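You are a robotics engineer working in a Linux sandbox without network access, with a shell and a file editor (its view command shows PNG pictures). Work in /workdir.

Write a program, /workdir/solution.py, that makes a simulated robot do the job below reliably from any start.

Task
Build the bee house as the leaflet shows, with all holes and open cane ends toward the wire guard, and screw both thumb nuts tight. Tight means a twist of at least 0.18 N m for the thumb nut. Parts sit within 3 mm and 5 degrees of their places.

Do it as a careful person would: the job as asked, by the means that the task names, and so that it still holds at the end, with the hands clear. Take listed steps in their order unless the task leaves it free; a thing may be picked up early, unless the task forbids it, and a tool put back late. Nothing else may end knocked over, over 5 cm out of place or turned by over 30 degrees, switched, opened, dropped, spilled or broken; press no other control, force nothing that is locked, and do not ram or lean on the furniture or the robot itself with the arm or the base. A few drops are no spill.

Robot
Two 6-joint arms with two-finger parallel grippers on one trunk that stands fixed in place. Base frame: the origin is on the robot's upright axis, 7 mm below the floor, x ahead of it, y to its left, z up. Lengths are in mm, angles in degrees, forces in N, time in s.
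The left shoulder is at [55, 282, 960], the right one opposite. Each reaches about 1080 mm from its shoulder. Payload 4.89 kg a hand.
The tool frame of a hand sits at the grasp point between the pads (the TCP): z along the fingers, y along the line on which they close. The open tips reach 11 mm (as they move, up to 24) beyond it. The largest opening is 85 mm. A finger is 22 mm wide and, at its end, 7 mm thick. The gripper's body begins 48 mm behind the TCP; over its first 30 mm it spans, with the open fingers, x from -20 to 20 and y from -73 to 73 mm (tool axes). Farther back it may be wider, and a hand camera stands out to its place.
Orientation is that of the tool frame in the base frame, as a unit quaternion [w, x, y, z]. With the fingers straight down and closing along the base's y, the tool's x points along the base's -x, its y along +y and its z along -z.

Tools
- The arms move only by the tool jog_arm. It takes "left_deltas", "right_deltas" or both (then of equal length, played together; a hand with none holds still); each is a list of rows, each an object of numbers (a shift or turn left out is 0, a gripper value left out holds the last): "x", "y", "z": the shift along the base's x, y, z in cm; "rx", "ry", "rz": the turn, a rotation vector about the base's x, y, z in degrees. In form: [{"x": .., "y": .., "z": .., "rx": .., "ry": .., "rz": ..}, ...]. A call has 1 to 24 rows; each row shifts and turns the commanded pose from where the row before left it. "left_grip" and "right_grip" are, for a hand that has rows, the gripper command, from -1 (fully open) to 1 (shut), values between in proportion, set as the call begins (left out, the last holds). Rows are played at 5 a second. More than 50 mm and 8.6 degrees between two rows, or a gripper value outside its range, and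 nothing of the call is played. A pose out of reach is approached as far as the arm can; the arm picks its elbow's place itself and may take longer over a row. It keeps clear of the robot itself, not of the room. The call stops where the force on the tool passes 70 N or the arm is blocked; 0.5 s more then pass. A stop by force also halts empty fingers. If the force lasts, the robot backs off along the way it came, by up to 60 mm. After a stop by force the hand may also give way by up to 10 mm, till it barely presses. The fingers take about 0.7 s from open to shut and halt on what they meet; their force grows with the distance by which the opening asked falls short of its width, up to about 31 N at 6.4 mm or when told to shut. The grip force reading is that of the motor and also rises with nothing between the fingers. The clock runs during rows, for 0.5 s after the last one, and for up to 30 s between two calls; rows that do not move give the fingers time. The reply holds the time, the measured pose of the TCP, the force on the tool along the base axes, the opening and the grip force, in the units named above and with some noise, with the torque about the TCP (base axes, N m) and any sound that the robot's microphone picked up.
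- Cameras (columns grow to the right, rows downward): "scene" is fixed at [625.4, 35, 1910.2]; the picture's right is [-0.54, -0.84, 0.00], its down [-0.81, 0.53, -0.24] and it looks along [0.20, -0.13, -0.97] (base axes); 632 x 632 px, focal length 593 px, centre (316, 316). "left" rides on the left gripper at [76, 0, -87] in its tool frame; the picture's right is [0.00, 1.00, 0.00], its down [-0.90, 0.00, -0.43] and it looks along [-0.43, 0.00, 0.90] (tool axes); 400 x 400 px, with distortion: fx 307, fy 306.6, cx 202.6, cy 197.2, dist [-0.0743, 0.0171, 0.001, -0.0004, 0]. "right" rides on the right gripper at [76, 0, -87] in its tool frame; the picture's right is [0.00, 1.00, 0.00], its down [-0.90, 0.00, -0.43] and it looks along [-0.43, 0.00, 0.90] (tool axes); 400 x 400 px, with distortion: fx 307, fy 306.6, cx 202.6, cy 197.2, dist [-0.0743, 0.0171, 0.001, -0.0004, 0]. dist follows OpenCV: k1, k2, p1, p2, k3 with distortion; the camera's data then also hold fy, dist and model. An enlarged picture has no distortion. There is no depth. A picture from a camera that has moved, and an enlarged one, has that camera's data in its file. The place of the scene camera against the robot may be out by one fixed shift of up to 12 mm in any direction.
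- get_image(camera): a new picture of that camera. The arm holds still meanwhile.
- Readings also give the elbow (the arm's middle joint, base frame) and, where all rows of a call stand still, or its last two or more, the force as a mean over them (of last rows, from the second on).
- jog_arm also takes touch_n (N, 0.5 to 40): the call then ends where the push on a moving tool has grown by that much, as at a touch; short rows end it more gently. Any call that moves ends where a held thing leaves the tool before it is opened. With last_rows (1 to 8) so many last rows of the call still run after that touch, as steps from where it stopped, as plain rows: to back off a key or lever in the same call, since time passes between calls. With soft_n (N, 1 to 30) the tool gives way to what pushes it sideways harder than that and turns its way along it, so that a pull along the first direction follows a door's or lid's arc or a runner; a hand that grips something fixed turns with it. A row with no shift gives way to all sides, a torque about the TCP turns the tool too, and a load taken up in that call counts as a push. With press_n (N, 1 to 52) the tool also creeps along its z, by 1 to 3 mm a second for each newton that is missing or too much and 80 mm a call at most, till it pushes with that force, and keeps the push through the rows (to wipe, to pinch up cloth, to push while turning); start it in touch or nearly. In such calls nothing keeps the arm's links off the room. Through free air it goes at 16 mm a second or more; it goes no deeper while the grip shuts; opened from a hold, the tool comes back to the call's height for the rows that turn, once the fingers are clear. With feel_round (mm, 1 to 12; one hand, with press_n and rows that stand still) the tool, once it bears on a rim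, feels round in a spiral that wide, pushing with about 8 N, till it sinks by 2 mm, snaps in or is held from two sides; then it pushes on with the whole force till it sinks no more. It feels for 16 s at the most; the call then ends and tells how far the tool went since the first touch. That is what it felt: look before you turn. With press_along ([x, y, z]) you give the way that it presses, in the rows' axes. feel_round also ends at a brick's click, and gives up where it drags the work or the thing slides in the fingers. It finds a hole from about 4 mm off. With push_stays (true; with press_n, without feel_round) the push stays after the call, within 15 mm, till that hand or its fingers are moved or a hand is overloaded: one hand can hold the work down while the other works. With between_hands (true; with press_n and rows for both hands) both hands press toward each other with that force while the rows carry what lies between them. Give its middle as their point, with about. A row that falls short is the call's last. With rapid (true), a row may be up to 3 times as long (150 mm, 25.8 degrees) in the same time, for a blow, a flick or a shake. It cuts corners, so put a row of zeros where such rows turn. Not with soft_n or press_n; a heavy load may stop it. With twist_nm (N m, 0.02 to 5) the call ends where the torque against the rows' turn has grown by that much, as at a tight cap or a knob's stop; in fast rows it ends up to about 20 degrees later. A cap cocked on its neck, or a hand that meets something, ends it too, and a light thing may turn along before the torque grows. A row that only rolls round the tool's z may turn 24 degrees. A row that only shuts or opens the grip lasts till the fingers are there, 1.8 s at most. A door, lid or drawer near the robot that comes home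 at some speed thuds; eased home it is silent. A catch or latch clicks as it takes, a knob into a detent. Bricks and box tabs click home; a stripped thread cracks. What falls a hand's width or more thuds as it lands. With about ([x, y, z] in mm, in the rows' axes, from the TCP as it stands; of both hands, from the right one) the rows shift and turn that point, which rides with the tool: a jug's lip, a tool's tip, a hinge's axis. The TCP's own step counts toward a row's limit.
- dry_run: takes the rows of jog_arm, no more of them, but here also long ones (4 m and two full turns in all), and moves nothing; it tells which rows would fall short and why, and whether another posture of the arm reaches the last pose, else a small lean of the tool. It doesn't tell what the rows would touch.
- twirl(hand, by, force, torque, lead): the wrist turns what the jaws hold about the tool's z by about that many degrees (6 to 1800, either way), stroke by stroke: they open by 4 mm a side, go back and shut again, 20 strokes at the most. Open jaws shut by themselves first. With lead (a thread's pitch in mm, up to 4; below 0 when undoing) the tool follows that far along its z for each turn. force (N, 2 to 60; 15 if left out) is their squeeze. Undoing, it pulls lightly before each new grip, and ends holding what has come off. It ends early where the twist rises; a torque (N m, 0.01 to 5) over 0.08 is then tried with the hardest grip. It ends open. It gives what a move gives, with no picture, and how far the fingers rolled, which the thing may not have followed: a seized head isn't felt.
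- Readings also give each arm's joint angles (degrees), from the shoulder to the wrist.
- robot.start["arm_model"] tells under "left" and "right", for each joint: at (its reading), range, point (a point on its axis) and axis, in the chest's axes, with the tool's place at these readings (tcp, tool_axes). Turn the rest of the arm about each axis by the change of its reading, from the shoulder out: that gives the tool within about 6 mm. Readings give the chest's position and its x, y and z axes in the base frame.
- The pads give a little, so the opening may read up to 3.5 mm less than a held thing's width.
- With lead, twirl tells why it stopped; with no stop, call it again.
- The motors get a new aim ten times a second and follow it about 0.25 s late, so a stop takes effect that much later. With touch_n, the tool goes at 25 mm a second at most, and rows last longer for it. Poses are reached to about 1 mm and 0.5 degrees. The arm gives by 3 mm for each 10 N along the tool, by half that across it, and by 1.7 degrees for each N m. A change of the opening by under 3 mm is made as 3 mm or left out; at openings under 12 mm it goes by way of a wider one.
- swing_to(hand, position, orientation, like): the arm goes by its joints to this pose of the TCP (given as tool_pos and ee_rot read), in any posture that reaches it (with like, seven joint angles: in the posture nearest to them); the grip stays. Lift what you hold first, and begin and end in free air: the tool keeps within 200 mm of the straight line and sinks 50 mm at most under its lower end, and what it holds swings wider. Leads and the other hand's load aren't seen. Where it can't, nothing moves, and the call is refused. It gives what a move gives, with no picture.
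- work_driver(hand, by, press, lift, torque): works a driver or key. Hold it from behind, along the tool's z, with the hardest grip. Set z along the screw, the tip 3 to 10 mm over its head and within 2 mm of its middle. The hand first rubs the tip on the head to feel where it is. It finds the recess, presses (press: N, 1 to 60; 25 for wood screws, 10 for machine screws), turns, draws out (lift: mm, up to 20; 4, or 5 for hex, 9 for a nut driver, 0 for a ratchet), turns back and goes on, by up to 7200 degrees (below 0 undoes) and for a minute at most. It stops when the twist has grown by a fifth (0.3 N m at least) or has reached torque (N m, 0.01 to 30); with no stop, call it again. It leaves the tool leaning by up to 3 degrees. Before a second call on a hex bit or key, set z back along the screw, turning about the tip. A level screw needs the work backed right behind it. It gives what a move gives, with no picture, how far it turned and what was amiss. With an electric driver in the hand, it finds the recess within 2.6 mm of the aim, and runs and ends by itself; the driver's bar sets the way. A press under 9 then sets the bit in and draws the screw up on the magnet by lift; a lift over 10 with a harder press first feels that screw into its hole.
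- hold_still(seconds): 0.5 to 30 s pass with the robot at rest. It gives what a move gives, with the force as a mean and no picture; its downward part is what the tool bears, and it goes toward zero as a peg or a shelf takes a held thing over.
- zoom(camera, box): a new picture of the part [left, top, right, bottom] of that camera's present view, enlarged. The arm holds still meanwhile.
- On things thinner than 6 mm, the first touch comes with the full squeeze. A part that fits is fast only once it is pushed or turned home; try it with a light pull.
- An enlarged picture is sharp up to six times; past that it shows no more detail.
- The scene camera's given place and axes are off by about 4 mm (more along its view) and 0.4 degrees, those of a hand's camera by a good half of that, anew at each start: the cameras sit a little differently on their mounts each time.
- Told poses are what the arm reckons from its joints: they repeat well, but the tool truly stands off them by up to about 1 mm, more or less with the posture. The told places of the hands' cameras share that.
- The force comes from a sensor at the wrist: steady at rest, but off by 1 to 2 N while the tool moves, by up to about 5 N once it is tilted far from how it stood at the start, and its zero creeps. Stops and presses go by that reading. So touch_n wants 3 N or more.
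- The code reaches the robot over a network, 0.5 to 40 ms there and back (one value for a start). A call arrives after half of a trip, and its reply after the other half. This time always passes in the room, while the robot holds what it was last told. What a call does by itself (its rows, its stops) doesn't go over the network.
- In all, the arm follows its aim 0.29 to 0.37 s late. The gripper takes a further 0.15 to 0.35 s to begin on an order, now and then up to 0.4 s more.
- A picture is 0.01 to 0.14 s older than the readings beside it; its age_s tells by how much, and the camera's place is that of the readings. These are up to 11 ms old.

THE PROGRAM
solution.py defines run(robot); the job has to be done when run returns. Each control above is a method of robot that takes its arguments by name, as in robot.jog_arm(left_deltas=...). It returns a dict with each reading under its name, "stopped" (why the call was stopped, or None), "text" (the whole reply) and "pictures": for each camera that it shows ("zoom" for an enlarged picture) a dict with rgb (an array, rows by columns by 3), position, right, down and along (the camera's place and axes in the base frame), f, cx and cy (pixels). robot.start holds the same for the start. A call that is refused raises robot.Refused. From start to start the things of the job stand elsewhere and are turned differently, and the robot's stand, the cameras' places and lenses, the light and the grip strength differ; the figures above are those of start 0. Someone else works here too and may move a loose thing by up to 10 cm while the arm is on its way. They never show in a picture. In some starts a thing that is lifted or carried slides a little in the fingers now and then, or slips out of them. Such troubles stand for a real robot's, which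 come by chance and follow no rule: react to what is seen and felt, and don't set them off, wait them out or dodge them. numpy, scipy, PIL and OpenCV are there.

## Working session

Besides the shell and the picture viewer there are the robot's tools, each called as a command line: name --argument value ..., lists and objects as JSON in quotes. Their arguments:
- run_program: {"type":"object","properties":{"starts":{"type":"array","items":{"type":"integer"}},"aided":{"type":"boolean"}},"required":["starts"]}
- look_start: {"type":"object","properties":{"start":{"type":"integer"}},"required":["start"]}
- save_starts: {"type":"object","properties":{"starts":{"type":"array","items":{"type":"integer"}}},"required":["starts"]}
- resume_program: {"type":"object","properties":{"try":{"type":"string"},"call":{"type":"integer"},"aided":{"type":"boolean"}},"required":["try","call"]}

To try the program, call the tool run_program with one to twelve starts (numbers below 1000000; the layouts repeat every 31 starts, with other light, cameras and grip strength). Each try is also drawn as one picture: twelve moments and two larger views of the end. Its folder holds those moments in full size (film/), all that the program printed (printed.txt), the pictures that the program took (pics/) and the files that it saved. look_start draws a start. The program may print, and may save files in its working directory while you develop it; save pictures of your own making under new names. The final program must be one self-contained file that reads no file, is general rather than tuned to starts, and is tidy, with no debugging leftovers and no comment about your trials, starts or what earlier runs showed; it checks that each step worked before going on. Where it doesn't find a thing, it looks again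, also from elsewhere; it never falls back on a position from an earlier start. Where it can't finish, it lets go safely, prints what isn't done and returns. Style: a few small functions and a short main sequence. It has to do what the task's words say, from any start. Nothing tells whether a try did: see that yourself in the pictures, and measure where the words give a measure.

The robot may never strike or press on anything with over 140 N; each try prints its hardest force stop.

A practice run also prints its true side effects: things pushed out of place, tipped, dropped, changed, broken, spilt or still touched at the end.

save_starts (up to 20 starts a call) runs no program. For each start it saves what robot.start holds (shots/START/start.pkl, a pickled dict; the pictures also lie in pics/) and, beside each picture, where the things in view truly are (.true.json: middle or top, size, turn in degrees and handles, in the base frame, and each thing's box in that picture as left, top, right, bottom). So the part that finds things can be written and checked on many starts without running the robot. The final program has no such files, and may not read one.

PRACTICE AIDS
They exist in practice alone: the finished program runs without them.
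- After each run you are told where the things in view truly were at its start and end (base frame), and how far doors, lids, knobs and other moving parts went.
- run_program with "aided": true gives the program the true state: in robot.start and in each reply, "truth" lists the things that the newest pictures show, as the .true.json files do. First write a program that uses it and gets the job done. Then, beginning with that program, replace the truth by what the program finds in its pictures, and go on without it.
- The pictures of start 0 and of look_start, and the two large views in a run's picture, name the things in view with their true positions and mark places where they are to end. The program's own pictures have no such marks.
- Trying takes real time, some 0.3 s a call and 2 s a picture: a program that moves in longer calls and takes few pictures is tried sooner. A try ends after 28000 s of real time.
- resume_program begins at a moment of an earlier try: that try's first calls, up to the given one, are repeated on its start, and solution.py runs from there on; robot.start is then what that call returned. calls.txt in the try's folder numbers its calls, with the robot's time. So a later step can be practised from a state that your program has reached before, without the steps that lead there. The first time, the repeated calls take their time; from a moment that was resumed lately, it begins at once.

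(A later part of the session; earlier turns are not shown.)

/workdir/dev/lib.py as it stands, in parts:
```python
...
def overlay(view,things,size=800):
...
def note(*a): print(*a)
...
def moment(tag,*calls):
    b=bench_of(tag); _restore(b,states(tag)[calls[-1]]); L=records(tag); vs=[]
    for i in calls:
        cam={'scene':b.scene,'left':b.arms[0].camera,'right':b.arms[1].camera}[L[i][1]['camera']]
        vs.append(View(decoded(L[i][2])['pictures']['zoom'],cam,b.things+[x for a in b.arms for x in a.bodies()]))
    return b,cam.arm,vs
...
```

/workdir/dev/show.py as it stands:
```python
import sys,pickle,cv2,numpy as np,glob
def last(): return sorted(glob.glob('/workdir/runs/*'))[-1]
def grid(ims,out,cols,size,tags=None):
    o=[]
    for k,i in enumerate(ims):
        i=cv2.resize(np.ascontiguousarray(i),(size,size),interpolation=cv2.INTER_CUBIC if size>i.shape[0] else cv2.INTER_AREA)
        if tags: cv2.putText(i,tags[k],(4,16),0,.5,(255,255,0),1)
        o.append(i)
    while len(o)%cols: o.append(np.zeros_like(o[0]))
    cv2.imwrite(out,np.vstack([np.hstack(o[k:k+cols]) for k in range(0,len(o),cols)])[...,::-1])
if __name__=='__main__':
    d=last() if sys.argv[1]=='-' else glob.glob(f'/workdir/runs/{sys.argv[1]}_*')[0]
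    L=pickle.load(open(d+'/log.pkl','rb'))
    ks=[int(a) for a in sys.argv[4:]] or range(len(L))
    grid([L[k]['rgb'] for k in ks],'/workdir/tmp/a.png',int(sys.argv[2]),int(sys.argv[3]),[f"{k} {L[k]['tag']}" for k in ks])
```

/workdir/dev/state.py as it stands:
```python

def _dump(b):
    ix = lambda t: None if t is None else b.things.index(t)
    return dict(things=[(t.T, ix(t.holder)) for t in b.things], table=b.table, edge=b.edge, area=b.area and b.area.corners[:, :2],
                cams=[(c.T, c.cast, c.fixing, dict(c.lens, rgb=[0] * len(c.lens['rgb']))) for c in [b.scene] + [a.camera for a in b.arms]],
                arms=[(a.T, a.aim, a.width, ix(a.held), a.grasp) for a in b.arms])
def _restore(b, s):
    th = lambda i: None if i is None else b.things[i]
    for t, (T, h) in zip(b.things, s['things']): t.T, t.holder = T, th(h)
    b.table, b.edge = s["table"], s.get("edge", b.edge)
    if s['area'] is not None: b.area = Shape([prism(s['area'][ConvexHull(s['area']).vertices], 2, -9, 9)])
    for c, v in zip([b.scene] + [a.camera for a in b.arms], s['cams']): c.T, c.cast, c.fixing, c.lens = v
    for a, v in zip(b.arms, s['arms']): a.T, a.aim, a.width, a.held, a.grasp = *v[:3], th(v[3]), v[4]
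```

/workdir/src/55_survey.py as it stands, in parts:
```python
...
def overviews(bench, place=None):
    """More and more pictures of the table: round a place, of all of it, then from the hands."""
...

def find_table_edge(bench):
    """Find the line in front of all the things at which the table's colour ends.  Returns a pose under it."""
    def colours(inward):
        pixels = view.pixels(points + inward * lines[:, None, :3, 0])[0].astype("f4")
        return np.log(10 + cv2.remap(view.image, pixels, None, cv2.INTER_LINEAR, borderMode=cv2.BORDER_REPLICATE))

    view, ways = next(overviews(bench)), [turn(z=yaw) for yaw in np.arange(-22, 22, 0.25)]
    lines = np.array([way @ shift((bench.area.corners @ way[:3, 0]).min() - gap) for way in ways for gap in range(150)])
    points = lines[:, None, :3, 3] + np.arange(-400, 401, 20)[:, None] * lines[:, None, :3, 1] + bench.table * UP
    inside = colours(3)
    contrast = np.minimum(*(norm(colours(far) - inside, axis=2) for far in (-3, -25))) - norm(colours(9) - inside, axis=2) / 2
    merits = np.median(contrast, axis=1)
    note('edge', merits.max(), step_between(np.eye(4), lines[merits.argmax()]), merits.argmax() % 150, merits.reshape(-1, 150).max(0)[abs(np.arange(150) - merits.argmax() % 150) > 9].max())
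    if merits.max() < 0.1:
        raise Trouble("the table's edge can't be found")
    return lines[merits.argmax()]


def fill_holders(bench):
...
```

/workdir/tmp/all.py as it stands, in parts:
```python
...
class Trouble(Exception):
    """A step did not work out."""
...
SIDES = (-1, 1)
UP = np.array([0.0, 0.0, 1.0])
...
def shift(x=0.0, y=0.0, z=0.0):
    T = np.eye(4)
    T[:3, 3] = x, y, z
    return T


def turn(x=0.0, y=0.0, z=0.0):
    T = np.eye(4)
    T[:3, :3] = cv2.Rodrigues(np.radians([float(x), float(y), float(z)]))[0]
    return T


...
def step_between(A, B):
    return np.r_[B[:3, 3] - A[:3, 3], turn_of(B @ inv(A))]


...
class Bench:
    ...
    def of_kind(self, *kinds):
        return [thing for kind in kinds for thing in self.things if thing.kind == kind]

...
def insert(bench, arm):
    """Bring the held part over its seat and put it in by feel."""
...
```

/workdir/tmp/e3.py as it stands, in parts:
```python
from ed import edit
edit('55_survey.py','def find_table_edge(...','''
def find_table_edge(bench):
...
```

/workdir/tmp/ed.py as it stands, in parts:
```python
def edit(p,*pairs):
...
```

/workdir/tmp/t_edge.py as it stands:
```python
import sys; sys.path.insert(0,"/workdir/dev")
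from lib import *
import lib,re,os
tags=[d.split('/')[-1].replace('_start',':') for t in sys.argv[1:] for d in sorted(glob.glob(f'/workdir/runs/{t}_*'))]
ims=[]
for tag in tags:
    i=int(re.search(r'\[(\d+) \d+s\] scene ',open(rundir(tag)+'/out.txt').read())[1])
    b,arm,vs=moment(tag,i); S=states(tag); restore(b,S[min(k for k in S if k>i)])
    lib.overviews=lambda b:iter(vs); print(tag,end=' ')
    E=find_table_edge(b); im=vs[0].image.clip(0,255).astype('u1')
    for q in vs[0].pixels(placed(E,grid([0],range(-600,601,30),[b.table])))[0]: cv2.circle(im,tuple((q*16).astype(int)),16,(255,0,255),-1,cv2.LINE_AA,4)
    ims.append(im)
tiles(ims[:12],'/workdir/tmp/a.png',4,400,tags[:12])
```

```bash
cd /workdir/tmp && sed -i "s/if k>i)/if k>i and S[k]['area'] is not None)/" t_edge.py && python t_edge.py 026 023 | tail -14
```

```text
026:207 edge 0.64729 [563.94  74.24   0.     0.     0.     7.5 ] 22 0.20652927
026:208 edge 0.59425676 [593.29  -7.77   0.     0.     0.    -0.75] 40 0.2528777
026:209 edge 0.7569017 [ 652.39 -123.86    0.      0.      0.    -10.75] 14 0.4499286
026:210 edge 0.6532255 [601.95 -63.27   0.     0.     0.    -6.  ] 28 0.35811502
026:211 edge 0.6153749 [610.22 -66.83   0.     0.     0.    -6.25] 20 0.41648063
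023:62 edge 0.67387545 [639.61   5.58   0.     0.     0.     0.5 ] 8 0.23876064
023:64 edge 0.68828434 [594.41 -49.39   0.     0.     0.    -4.75] 32 0.26880038
023:65 edge 0.6342667 [574.76 106.53   0.     0.     0.    10.5 ] 37 0.19511744
023:70 edge 0.77960265 [625.06  73.98   0.     0.     0.     6.75] 13 0.48559853
023:72 edge 0.60581005 [595.66  91.68   0.     0.     0.     8.75] 22 0.177318
023:74 edge 0.59526277 [589.55  48.99   0.     0.     0.     4.75] 28 0.34947494
023:75 edge 0.54276085 [613.71 -67.21   0.     0.     0.    -6.25] 33 0.49837598
023:77 edge 0.6772884 [605.59  82.42   0.     0.     0.     7.75] 42 0.14003944
023:79 edge 0.57237566 [586.86  85.09   0.     0.     0.     8.25] 65 0.56686807Traceback (most recent call last):
  File "/workdir/tmp/t_edge.py", line 7, in <module>
    i=int(re.search(r'\[(\d+) \d+s\] scene ',open(rundir(tag)+'/out.txt').read())[1])
          ~~~~~~~~~~~~~~~~~~~~~~~~~~~~~~~~~~~~~~~~~~~~~~~~~~~~~~~~~~~~~~~~~~~~~~~^^^
TypeError: 'NoneType' object is not subscriptable
```

View /workdir/tmp/a.png

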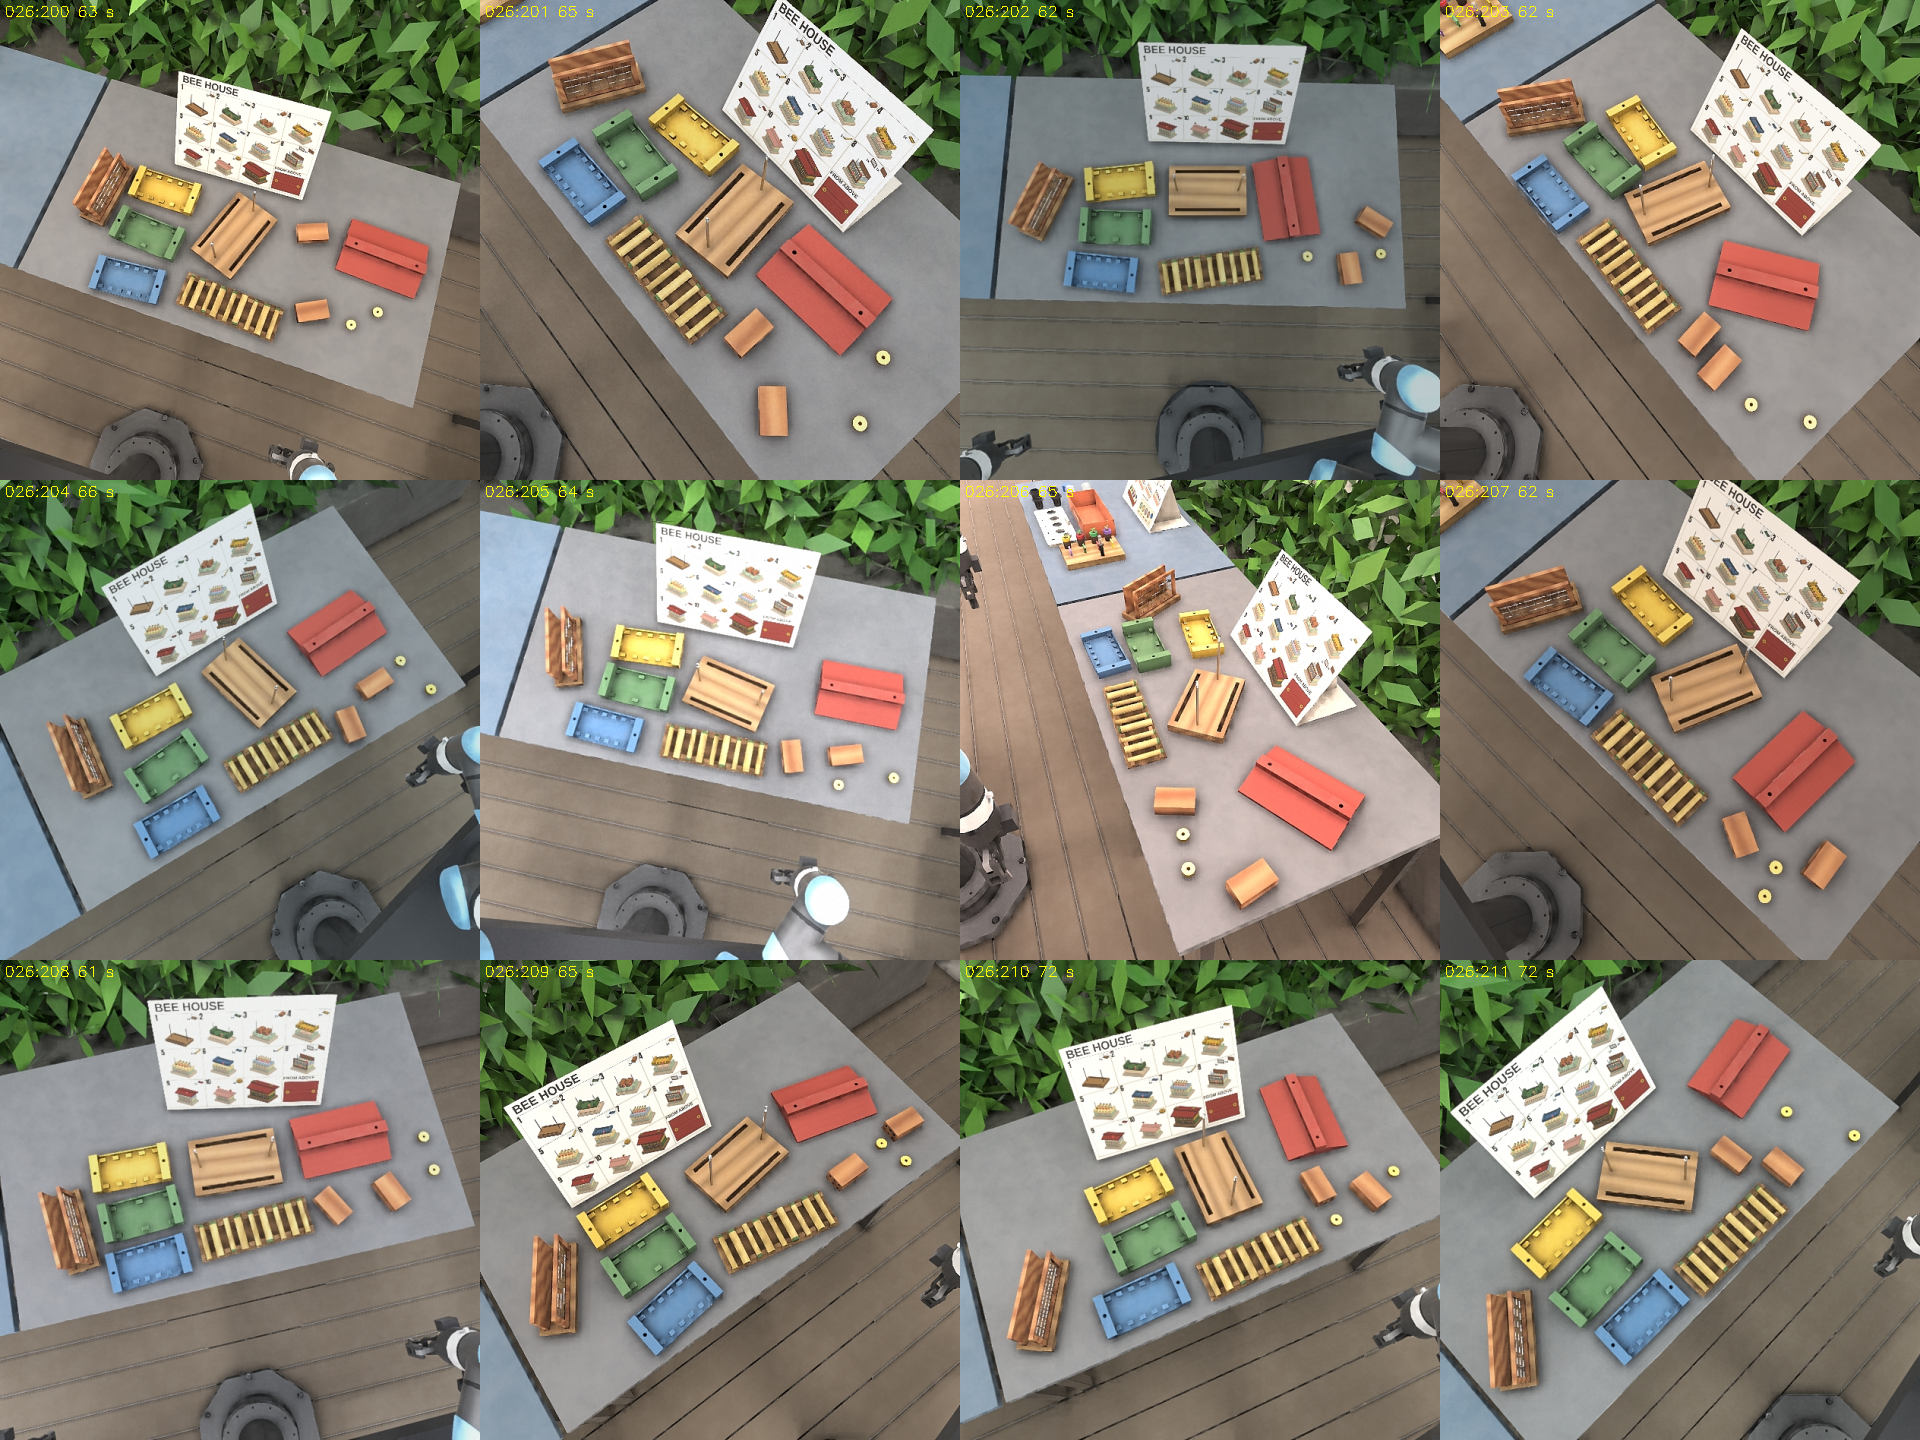

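```bash
cd /workdir/tmp && cat > e4.py <<'EOF'
from ed import edit
edit('55_survey.py','def find_table_edge(...','''
def find_table_edge(bench):
    """Find the line in front of all the things at which the table's colour ends.  Returns a pose under it."""
    def colours(points):
        pixels = view.pixels(points * [1, 1, 0] + bench.table * UP)[0].astype("f4")
        return np.log(10 + cv2.remap(view.image, pixels, None, cv2.INTER_LINEAR, borderMode=cv2.BORDER_REPLICATE))

    view, ways = next(overviews(bench)), [turn(z=yaw) for yaw in np.arange(-22, 22, 0.25)]
    lines = np.array([way @ shift((bench.area.corners @ way[:3, 0]).min() - gap) for way in ways for gap in range(150)])
    points = lines[:, None, :3, 3] + np.arange(-400, 401, 20)[:, None] * lines[:, None, :3, 1]
    outside, inside = (colours(points + 3 * side * lines[:, None, :3, 0]) for side in SIDES)
    grey = np.median(colours(bench.area.wire[None]), axis=1)
    merits = np.median(norm(outside - inside, axis=2) * (norm(inside - grey, axis=2) < norm(outside - grey, axis=2)), axis=1)
    note('edge', merits.max(), step_between(np.eye(4), lines[merits.argmax()]), merits.argmax() % 150, merits.reshape(-1, 150).max(0)[abs(np.arange(150) - merits.argmax() % 150) > 9].max())
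    if merits.max() < 0.25:
        raise Trouble("the table's edge can't be found")
    return lines[merits.argmax()]
''')
EOF
python e4.py; sed -i "s/^for tag in tags:/tags=[t for t in tags if '] scene ' in open(rundir(t)+'\/out.txt').read()]\nfor tag in tags:/; s/tiles(ims\[:12\],\(.*\),4,400,tags\[:12\])/tiles(ims[:20],\1,5,390,tags[:20])/" t_edge.py; python t_edge.py 026 023 019
```

```text
026:200 edge 0.71843666 [581.97 -25.41   0.     0.     0.    -2.5 ] 19 0.2109977
026:201 edge 0.8506061 [541.48  76.1    0.     0.     0.     8.  ] 108 0.71643853
026:202 edge 0.57456124 [ 586.13 -138.02    0.      0.      0.    -13.25] 22 0.21326035
026:203 edge 0.67203647 [641.47  90.15   0.     0.     0.     8.  ] 11 0.44652602
026:204 edge 0.67698 [ 552.32 -117.4     0.      0.      0.    -12.  ] 21 0.25399497
026:205 edge 0.65955013 [596.   -70.54   0.     0.     0.    -6.75] 35 0.21362069
026:206 edge 0.6333396 [606.99   7.95   0.     0.     0.     0.75] 31 0.14470391
026:207 edge 0.6992403 [564.22  71.78   0.     0.     0.     7.25] 23 0.42036012
026:208 edge 0.612433 [593.29  -7.77   0.     0.     0.    -0.75] 40 0.45855308
026:209 edge 0.9235252 [ 541.38 -102.78    0.      0.      0.    -10.75] 127 0.8868868
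026:210 edge 0.71486485 [601.09 -65.83   0.     0.     0.    -6.25] 29 0.6386339
026:211 edge 0.6672014 [609.23 -66.72   0.     0.     0.    -6.25] 21 0.66464794
023:62 edge 0.7236691 [639.61   5.58   0.     0.     0.     0.5 ] 8 0.4144054
023:64 edge 0.746516 [594.41 -49.39   0.     0.     0.    -4.75] 32 0.39049193
023:65 edge 0.6614587 [575.01 103.98   0.     0.     0.    10.25] 36 0.38936195
023:70 edge 0.9849088 [509.86  60.35   0.     0.     0.     6.75] 129 0.8596028
023:72 edge 0.6338482 [595.66  91.68   0.     0.     0.     8.75] 22 0.3538966
023:74 edge 0.69378537 [534.74  44.43   0.     0.     0.     4.75] 83 0.62880284
023:75 edge 0.753826 [613.71 -67.21   0.     0.     0.    -6.25] 33 0.5289585
023:77 edge 0.7086812 [605.59  82.42   0.     0.     0.     7.75] 42 0.24496518
023:79 edge 1.0674815 [592.8   85.95   0.     0.     0.     8.25] 59 0.6239583
023:81 edge 0.7935957 [519.21 -61.45   0.     0.     0.    -6.75] 113 0.76891595
023:82 edge 1.1606306 [595.62   5.2    0.     0.     0.     0.5 ] 44 1.0100799
019:62 edge 0.71560365 [639.75   5.58   0.     0.     0.     0.5 ] 8 0.4400791
019:64 edge 0.76050335 [594.39 -49.39   0.     0.     0.    -4.75] 32 0.38791853
019:65 edge 0.6645617 [574.49 106.48   0.     0.     0.    10.5 ] 37 0.40656632
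019:66 edge 0.6655348 [606.26 145.55   0.     0.     0.    13.5 ] 23 0.2343957
019:70 edge 0.9383769 [508.85  60.23   0.     0.     0.     6.75] 130 0.88354564
019:71 edge 0.6827521 [599.3  152.2    0.     0.     0.    14.25] 25 0.25421575
019:72 edge 0.63935715 [594.44  94.15   0.     0.     0.     9.  ] 22 0.34518674
019:73 edge 0.6803349 [585.92  33.27   0.     0.     0.     3.25] 29 0.27142766
019:74 edge 0.68483824 [534.84  44.44   0.     0.     0.     4.75] 83 0.62702733
019:75 edge 0.75106317 [613.67 -67.21   0.     0.     0.    -6.25] 33 0.536587
019:77 edge 0.68455184 [605.48  82.4    0.     0.     0.     7.75] 42 0.2525998
019:79 edge 1.0758214 [593.03  85.99   0.     0.     0.     8.25] 59 0.62940913
```

```bash
cd /workdir/tmp && cat > e5.py <<'EOF'
from ed import edit
edit('55_survey.py','''    merits = np.median(norm(outside - inside, axis=2) * (norm(inside - grey, axis=2) < norm(outside - grey, axis=2)), axis=1)
''','''    merits = np.median(norm(outside - inside, axis=2) - 1.5 * norm(inside - grey, axis=2), axis=1)
''','merits.max() < 0.25','merits.max() < 0.15')
EOF
python e5.py;  python t_edge.py 026 023 019 | cut -c1-100
```

```text
026:200 edge 0.6434103 [581.97 -25.41   0.     0.     0.    -2.5 ] 19 0.032311745
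026:201 edge 0.5440174 [604.85  85.01   0.     0.     0.     8.  ] 44 0.08971143
026:202 edge 0.5067352 [ 586.13 -138.02    0.      0.      0.    -13.25] 22 -0.006105289
026:203 edge 0.605036 [641.47  90.15   0.     0.     0.     8.  ] 11 0.19677246
026:204 edge 0.60666484 [ 552.32 -117.4     0.      0.      0.    -12.  ] 21 0.0952338
026:205 edge 0.58764875 [596.   -70.54   0.     0.     0.    -6.75] 35 -0.005161401
026:206 edge 0.43339947 [605.99   7.93   0.     0.     0.     0.75] 32 -0.0017939955
026:207 edge 0.55998385 [562.95  74.11   0.     0.     0.     7.5 ] 23 0.06602158
026:208 edge 0.486228 [592.44  -5.17   0.     0.     0.    -0.5 ] 42 -0.004128903
026:209 edge 0.7208476 [ 651.41 -123.67    0.      0.      0.    -10.75] 15 0.11235961
026:210 edge 0.5881873 [601.95 -63.27   0.     0.     0.    -6.  ] 28 0.0061963424
026:211 edge 0.51269317 [610.08 -64.12   0.     0.     0.    -6.  ] 18 0.22456098
023:62 edge 0.5658345 [638.14   8.35   0.     0.     0.     0.75] 7 0.15511468
023:64 edge 0.6681397 [594.41 -49.39   0.     0.     0.    -4.75] 32 0.11388472
023:65 edge 0.5770926 [573.78 106.34   0.     0.     0.    10.5 ] 38 0.08403109
023:70 edge 0.7019927 [625.06  73.98   0.     0.     0.     6.75] 13 0.25015667
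023:72 edge 0.5536844 [594.67  91.53   0.     0.     0.     8.75] 23 0.16927864
023:74 edge 0.5425327 [588.56  48.91   0.     0.     0.     4.75] 29 -0.009918243
023:75 edge 0.45156664 [624.7  -65.66   0.     0.     0.    -6.  ] 21 0.0026805736
023:77 edge 0.6155572 [604.6   82.28   0.     0.     0.     7.75] 43 0.0086891055
023:79 edge 0.49521753 [641.09  90.1    0.     0.     0.     8.  ] 10 0.038980246
023:81 edge 0.6070805 [596.66 -70.62   0.     0.     0.    -6.75] 35 -0.009471655
023:82 edge 0.64668727 [607.62   5.3    0.     0.     0.     0.5 ] 32 0.31157994
019:62 edge 0.56467843 [638.28   8.36   0.     0.     0.     0.75] 7 0.203365
019:64 edge 0.66102695 [594.39 -49.39   0.     0.     0.    -4.75] 32 0.11439201
019:65 edge 0.564992 [574.49 106.48   0.     0.     0.    10.5 ] 37 0.039348096
019:66 edge 0.56129587 [605.29 145.32   0.     0.     0.    13.5 ] 24 0.01261197
019:70 edge 0.712195 [625.04  73.98   0.     0.     0.     6.75] 13 0.23596965
019:71 edge 0.5914907 [599.3  152.2    0.     0.     0.    14.25] 25 -0.015324004
019:72 edge 0.55895716 [594.98  91.58   0.     0.     0.     8.75] 23 0.16413534
019:73 edge 0.62248194 [585.92  33.27   0.     0.     0.     3.25] 29 0.012021355
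019:74 edge 0.54790205 [588.66  48.91   0.     0.     0.     4.75] 29 -0.013104692
019:75 edge 0.45423067 [624.65 -65.65   0.     0.     0.    -6.  ] 21 -0.0014573783
019:77 edge 0.5922655 [605.48  82.4    0.     0.     0.     7.75] 42 -0.010103885
019:79 edge 0.51319945 [640.53  92.87   0.     0.     0.     8.25] 11 0.08413662
```

View /workdir/tmp/a.png

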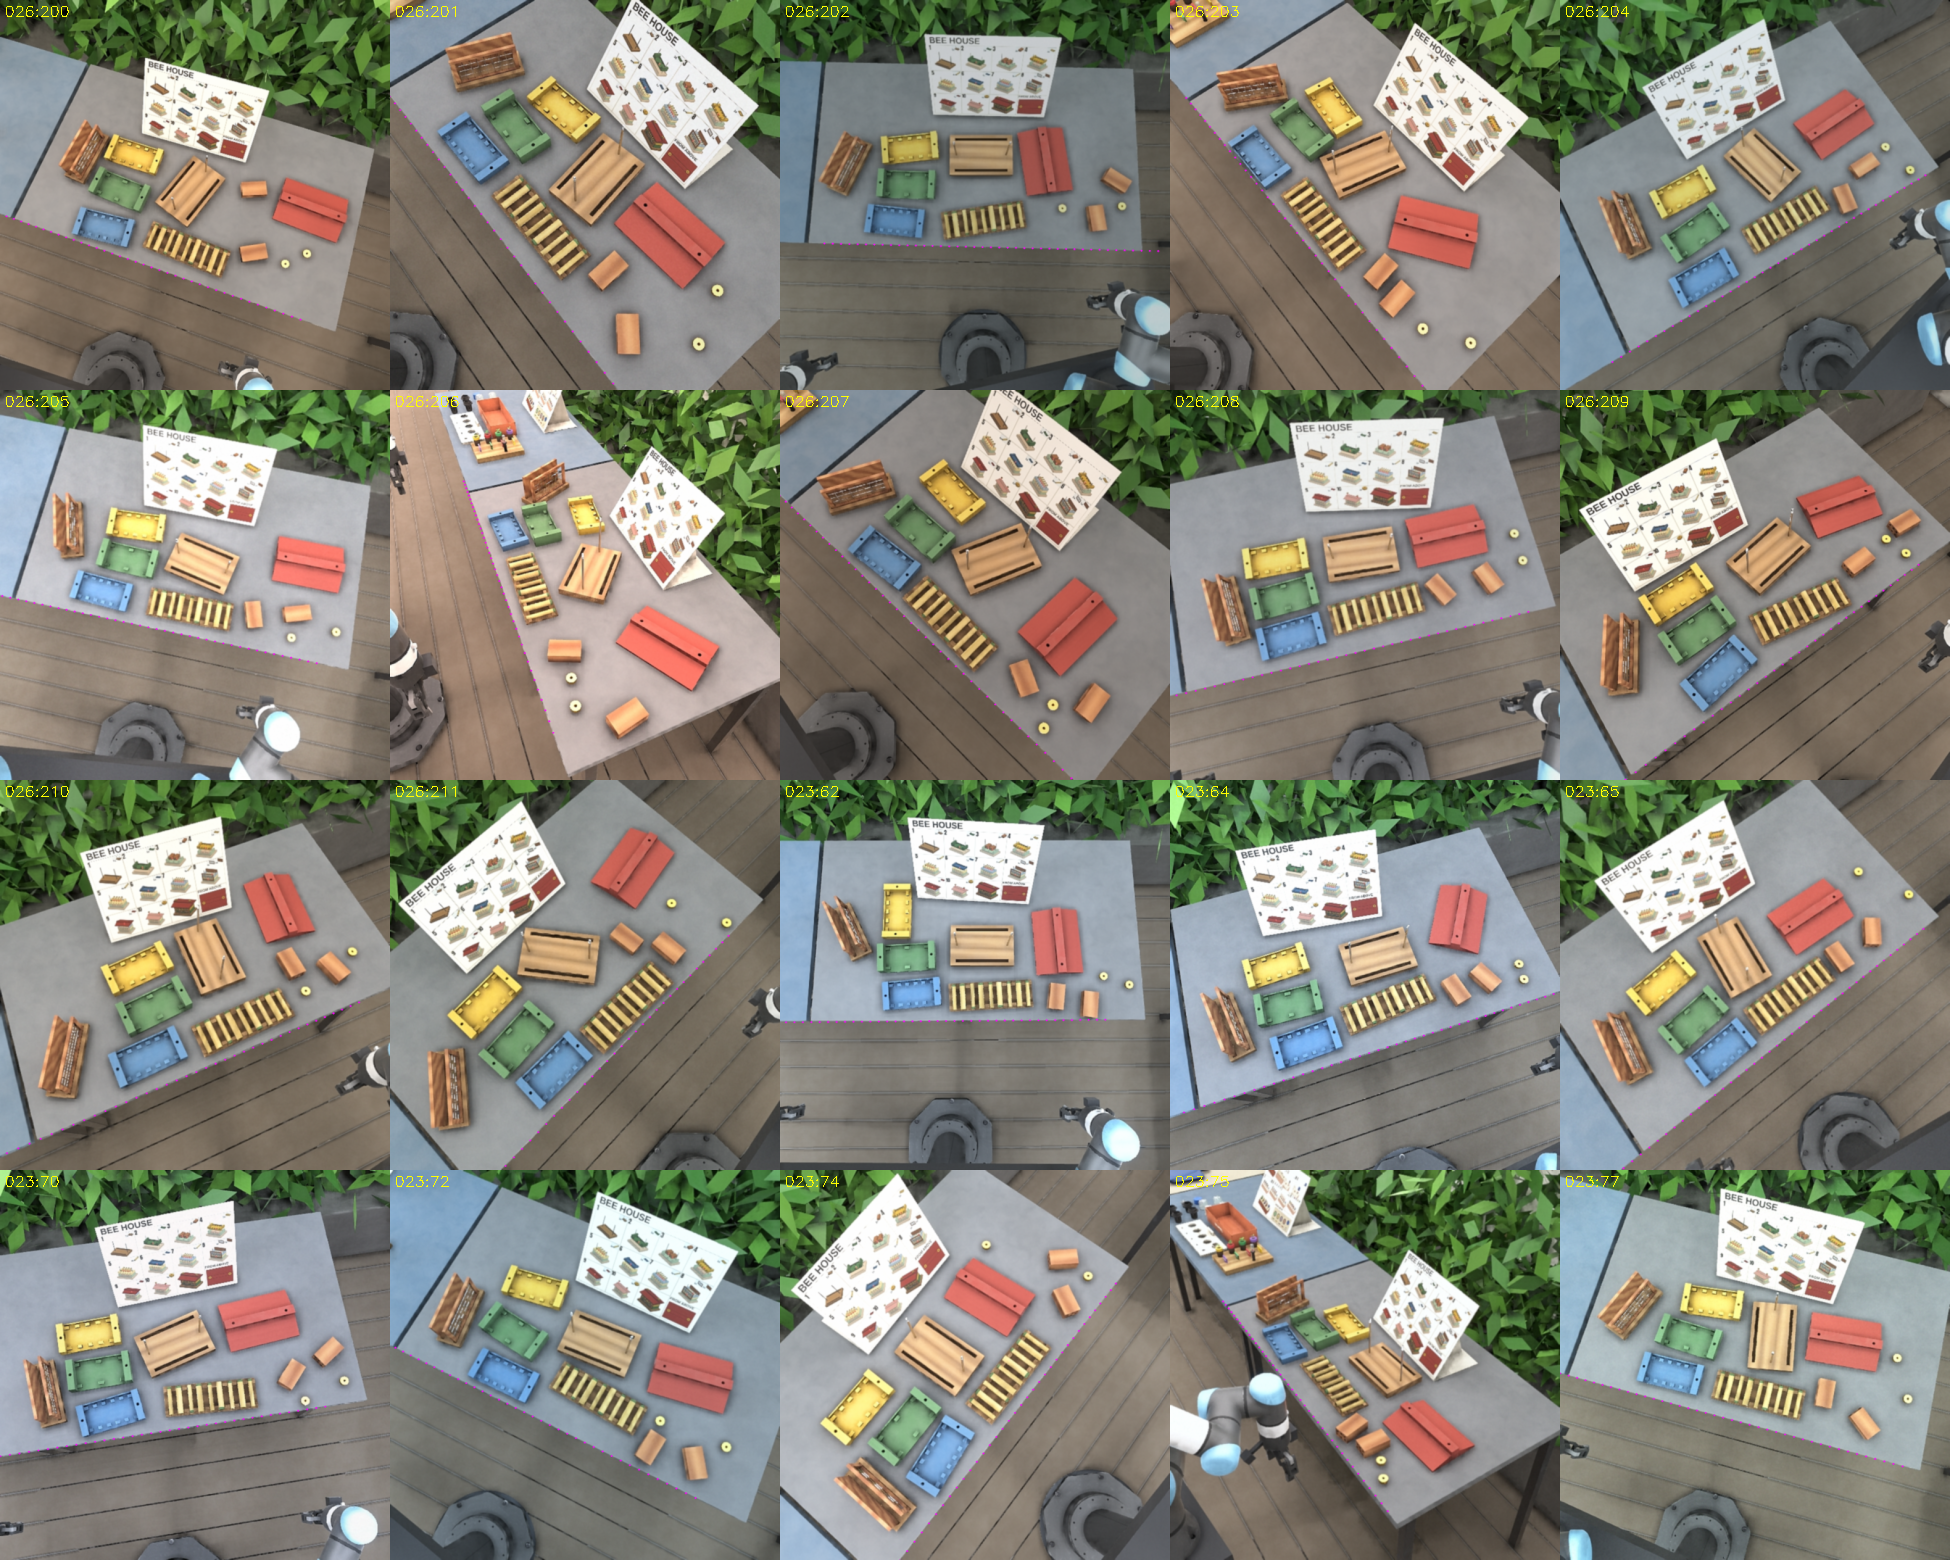

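```bash
cd /workdir && sed -i 's/for way in ways for gap in range(150)\]/for way in ways for gap in range(-5, 145)]/' src/55_survey.py && sed -n 276,372p runs/026_start201/out.txt | cut -c1-130 | grep -v settled; grep mount runs/026_start201/out.txt
```

```text
[453 1046s] inspect roof right 0.95 [ 932.86 -207.79   -0.03    0.03   -0.01  -78.65] True
[453 1046s] direct roof right 2.4 [  5.18  -0.    55.66  37.42  -0.   176.07]
[455 1051s] confirm floor 0.72 [ 0.12  0.36  0.76 -0.01  0.03 -0.2 ]
[458 1058s] confirm roof 0.93 [-0.66  0.05  0.02  0.01 -0.05 -0.1 ]
[461 1063s] lowered 24 left 0.2 [-0.2 -0.5 -1. ] [ 0.14  0.03 -0.01]
[462 1065s] gripped 30.0 [ 0.  -0.6 -0.8] [ 0.21 -0.02 -0.06]
[466 1074s] recheck roof 0.88 0 [0. 0. 0. 0. 0. 0.]
[469 1081s] lowered 60.599999999999994 left 1.5 [ 0.5 -0.8 -0.7] [ 0.02 -0.11  0.08]
[473 1086s] seated? roof [ 1.28 -0.68 -0.19 -0.   -0.01 -0.18]
[473 1086s] seated? thumb nut [ 112.23  429.18 -165.57    0.     -0.02    0.  ]
[473 1086s] direct thumb nut right 4.2 [   9.27    2.48   27.67  -67.54   -8.89 -151.71]
[476 1093s] confirm thumb nut 0.77 [-0.17  0.51  0.32  0.    0.    0.01]
[478 1097s] lowered 24 left 0.6 [-1.5 -1.2  1.3] [ 0.17 -0.01  0.2 ]
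[479 1099s] gripped 27.6 [-1.4 -0.8  1.4] [0.16 0.03 0.17]
[483 1108s] recheck thumb nut 0.74 0.74 [-0.08  0.   -0.    0.11  0.11  0.  ]
[484 1108s] confirm floor 0.73 [-0.32  0.49 -0.39 -0.05 -0.   -0.14]
[486 1112s] lowered 11.999999999999995 left 5.9 [-1.7 -2.8 -1. ] [0.2  0.01 0.14]
[486 1112s] BLOCKED thumb nut 0 0 0 [-0.86 -0.24 10.18  0.62  0.05 -0.39]
[488 1115s] recheck thumb nut 0.75 0.74 [-0.9  -0.5  -0.13 -0.05  0.   -0.  ]
[489 1115s] confirm floor 0.76 [ 0.27  0.06  0.04 -0.02 -0.02  0.01]
[493 1122s] lowered 11.999999999999995 left 7.7 [-1.7 -2.1 -0.1] [ 0.18 -0.02  0.13]
[493 1122s] BLOCKED thumb nut 0 0 0 [-0.11  0.23 12.   -0.01  0.03  0.08]
[495 1124s] recheck thumb nut 0.76 0.76 [ 0.03 -0.02 -0.03  0.04 -0.45  0.  ]
[496 1124s] confirm floor 0.72 [-0.1   0.04 -0.03 -0.01 -0.01 -0.03]
[498 1128s] lowered 11.999999999999995 left 7.4 [-0.9 -1.6  0.3] [0.19 0.06 0.17]
[498 1128s] BLOCKED thumb nut 0 1.1 0 [ 0.23 -1.03 11.68 -0.09  0.1  -0.04]
[500 1131s] recheck thumb nut 0.75 0.75 [ 0.04 -0.03 -0.02  0.02 -0.44 -0.  ]
[501 1131s] confirm floor 0.73 [ 0.11 -0.23 -0.09 -0.01 -0.01  0.03]
[503 1136s] lowered 11.999999999999995 left 5.5 [-3.4 -4.6 -1. ] [0.18 0.07 0.19]
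[503 1136s] BLOCKED thumb nut 0 -1.1 0 [-0.91 -0.06 10.39 -0.12  0.18 -0.07]
[505 1138s] recheck thumb nut 0.78 0.79 [-1.75 -0.75 -0.3  -0.26 -0.34  0.  ]
[506 1138s] confirm floor 0.72 [-0.04  0.23 -0.08 -0.   -0.01 -0.  ]
[509 1144s] lowered 11.999999999999995 left 5.3 [-1.5 -2.4 -1.1] [ 0.17 -0.02  0.13]
[509 1144s] BLOCKED thumb nut 0 0 0.7 [-0.9  -0.26 10.25 -0.01 -0.1   1.  ]
[511 1147s] recheck thumb nut 0.74 0.76 [-1.12 -0.51 -0.2  -0.14 -0.64 -0.  ]
[512 1147s] confirm floor 0.71 [-0.04 -0.15 -0.06 -0.01 -0.01  0.  ]
[516 1153s] lowered 11.999999999999995 left 7.3 [-0.8 -1.7 -0.7] [ 0.2  -0.05  0.13]
[516 1153s] BLOCKED thumb nut 0 0 -0.7 [ 0.4  -0.1  12.16  0.05 -0.   -0.68]
[518 1156s] recheck thumb nut 0.68 0.38 [-5.69 -1.81  1.51 -8.68 30.85 -0.06]
[519 1156s] confirm floor 0.72 [ 0.32  0.16  0.22  0.01 -0.02 -0.05]
[521 1160s] lowered 11.999999999999995 left 0.7 [-0.2 -1.7  1. ] [0.17 0.05 0.16]
[525 1165s] seated? thumb nut [1.46 0.15 0.   0.   0.   0.  ]
[525 1165s] seated? thumb nut [  63.37  466.22 -165.51   -0.03   -0.06    0.  ]
[525 1165s] direct thumb nut right 0.5 [   2.59    0.69   29.17  -17.25   -2.27 -164.16]
[528 1173s] confirm thumb nut 0.76 [-0.05  0.03  0.05  0.   -0.    0.01]
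[530 1177s] lowered 24 left 0.1 [-0.2 -0.1  0.5] [ 0.05 -0.01  0.02]
[531 1178s] gripped 27.6 [-0.1  0.2  0.8] [0.08 0.01 0.02]
[535 1188s] recheck thumb nut 0.82 0.82 [0.13 0.01 0.13 0.05 0.14 0.  ]
[536 1188s] confirm floor 0.6 [ 0.95 -0.97 -0.07 -0.11  0.02  0.23]
[538 1192s] lowered 11.999999999999995 left 6.2 [-0.4 -0.9  0.1] [0.13 0.05 0.03]
[538 1192s] BLOCKED thumb nut 0 0 0 [-0.88 -0.06 11.44  0.12  0.07  0.22]
[540 1195s] recheck thumb nut 0.79 0.81 [-0.15 -0.02 -0.13  0.04 -0.    0.01]
[541 1195s] confirm floor 0.63 [ 0.15 -0.   -0.07 -0.03  0.03 -0.  ]
[544 1201s] lowered 11.999999999999995 left 8.3 [ 0.  -1.3  0.9] [0.21 0.03 0.05]
[544 1201s] BLOCKED thumb nut 0 0 0 [ 0.32  0.03 12.67  0.08  0.05 -0.26]
[546 1204s] recheck thumb nut 0.79 0.81 [-0.55 -0.21 -0.52 -0.03  0.01 -0.  ]
[547 1204s] confirm floor 0.58 [-0.14  0.12 -0.05 -0.01 -0.    0.  ]
[549 1208s] lowered 11.999999999999995 left 7.3 [-0.3 -0.7  0.6] [0.12 0.1  0.04]
[549 1208s] BLOCKED thumb nut 0 1.1 0 [-0.52 -0.97 11.69  0.12  0.07  0.23]
[551 1211s] recheck thumb nut 0.79 0.79 [-0.34 -0.16 -0.42  0.11 -0.31 -0.  ]
[552 1211s] confirm floor 0.66 [-0.04 -0.17  0.19 -0.05 -0.01 -0.01]
[558 1220s] lowered 11.999999999999995 left 6.8 [ 0.  -0.8  0.1] [0.11 0.07 0.03]
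[558 1220s] BLOCKED thumb nut 0 -1.1 0 [-0.38  0.36 11.8   0.06  0.08 -0.24]
[560 1223s] recheck thumb nut 0.78 0.82 [-0.31 -0.18 -0.75  0.27 -1.71  0.01]
[561 1223s] confirm floor 0.6 [ 0.02  0.2  -0.32  0.03 -0.01 -0.  ]
[564 1229s] lowered 11.999999999999995 left 8.4 [ 0.5 -0.7  0.3] [0.13 0.03 0.02]
[564 1229s] BLOCKED thumb nut 0 0 0.7 [ 0.38  0.22 12.85  0.02  0.08  0.72]
[566 1232s] recheck thumb nut 0.79 0.82 [-0.13 -0.07 -0.61  0.57 -1.95  0.  ]
[567 1232s] confirm floor 0.64 [-0.08 -0.05  0.3  -0.    0.02  0.01]
[569 1236s] lowered 11.999999999999995 left 5.4 [-1.2 -1.1 -0.4] [0.09 0.1  0.02]
[569 1236s] BLOCKED thumb nut 0 0 -0.7 [-0.17 -0.13  9.87 -0.01  0.1  -0.35]
[571 1239s] recheck thumb nut 0.79 0.82 [-0.57 -0.08 -0.35 -0.28  0.96  0.01]
[572 1239s] confirm floor 0.58 [ 0.34  0.14  0.13  0.06 -0.    0.09]
[574 1243s] lowered 11.999999999999995 left -1.1 [-0.8 -0.5 -1.9] [0.07 0.04 0.02]
[578 1248s] seated? thumb nut [-0.    0.08  0.   -0.    0.    0.  ]
[578 1248s] seated? thumb nut [1.46 0.15 0.   0.   0.   0.  ]
[578 1248s] turning left 2.8481296688403415 [  5.37  -5.37  29.31  42.09 -17.43 129.54]
[583 1265s] confirm thumb nut 0.7 [-0.34  1.21 -0.21 -0.    0.    0.04]
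[18 65s] mount left [ 0.49  1.59  1.36 -0.11 -0.07 -0.05] [np.float64(0.85), np.float64(0.85), np.float64(0.83)] 741.2741420056221
[34 99s] mount right [-1.    2.23 -1.92 -0.05 -0.27 -0.02] [np.float64(0.82), np.float64(0.9), np.float64(0.84)] 741.9131059736152
```

```bash
cd /workdir && cat > tmp/t_nut.py <<'EOF'
import sys; sys.path.insert(0,"/workdir/dev")
from lib import *
ims=[];labs=[]
for tag,i in [('026:201',472),('026:201',483),('026:201',495),('026:201',524),('026:201',540),('026:201',541)]:
    b,arm,vs=moment(tag,i)
    ims.append(overlay(vs[0],[b.floor]+b.of_kind('roof','nut'),640)); labs.append(f'{tag} {i}')
tiles(ims,'/workdir/tmp/a.png',3,640,labs)
EOF
python tmp/t_nut.py; grep -h "seated? roof" runs/02[36]_*/out.txt | awk '{print}' | grep -vE "[0-9]{2,3}\.[0-9]* " | cut -c1-90
```

```text
[448 1069s] seated? roof [-0.59 -0.35 -0.12  0.    0.   -0.27]
[423 1008s] seated? roof [-0.35 -0.06 -0.03 -0.01 -0.    0.13]
[434 1043s] seated? roof [ 0.88  0.36 -0.19  0.   -0.01  0.05]
[460 1055s] seated? roof [ 0.8   0.33  0.16  0.01 -0.01  0.14]
[488 1158s] seated? roof [-0.22  0.53 -0.16 -0.    0.   -0.07]
[473 1179s] seated? roof [ 0.64  0.07 -0.08 -0.   -0.    0.09]
[444 996s] seated? roof [-1.14  0.12 -0.14 -0.    0.01  0.31]
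[382 873s] seated? roof [ 0.34 -0.   -0.11  0.    0.   -0.06]
[407 963s] seated? roof [ 0.05  0.44 -0.12  0.   -0.    0.07]
[401 922s] seated? roof [ 0.28 -0.1  -0.13 -0.   -0.   -0.08]
[473 1086s] seated? roof [ 1.28 -0.68 -0.19 -0.   -0.01 -0.18]
[440 1021s] seated? roof [-1.32  0.24 -0.15 -0.    0.   -0.12]
[457 1041s] seated? roof [ 1.01  0.11  0.15  0.01 -0.01 -0.04]
[389 897s] seated? roof [-0.19  0.23 -0.04  0.    0.   -0.31]
[406 978s] seated? roof [ 0.48 -0.08 -0.02  0.01 -0.   -0.1 ]
[437 1038s] seated? roof [-0.53  0.1  -0.05 -0.    0.   -0.11]
[391 913s] seated? roof [-0.76  0.44 -0.05 -0.    0.   -0.08]
[462 1026s] seated? roof [-0.92 -0.03 -0.11 -0.    0.    0.03]
[529 1327s] seated? roof [ 0.21  0.15 -0.1  -0.    0.    0.1 ]
[450 1135s] seated? roof [-0.65  0.67  0.04  0.01  0.   -0.22]
```

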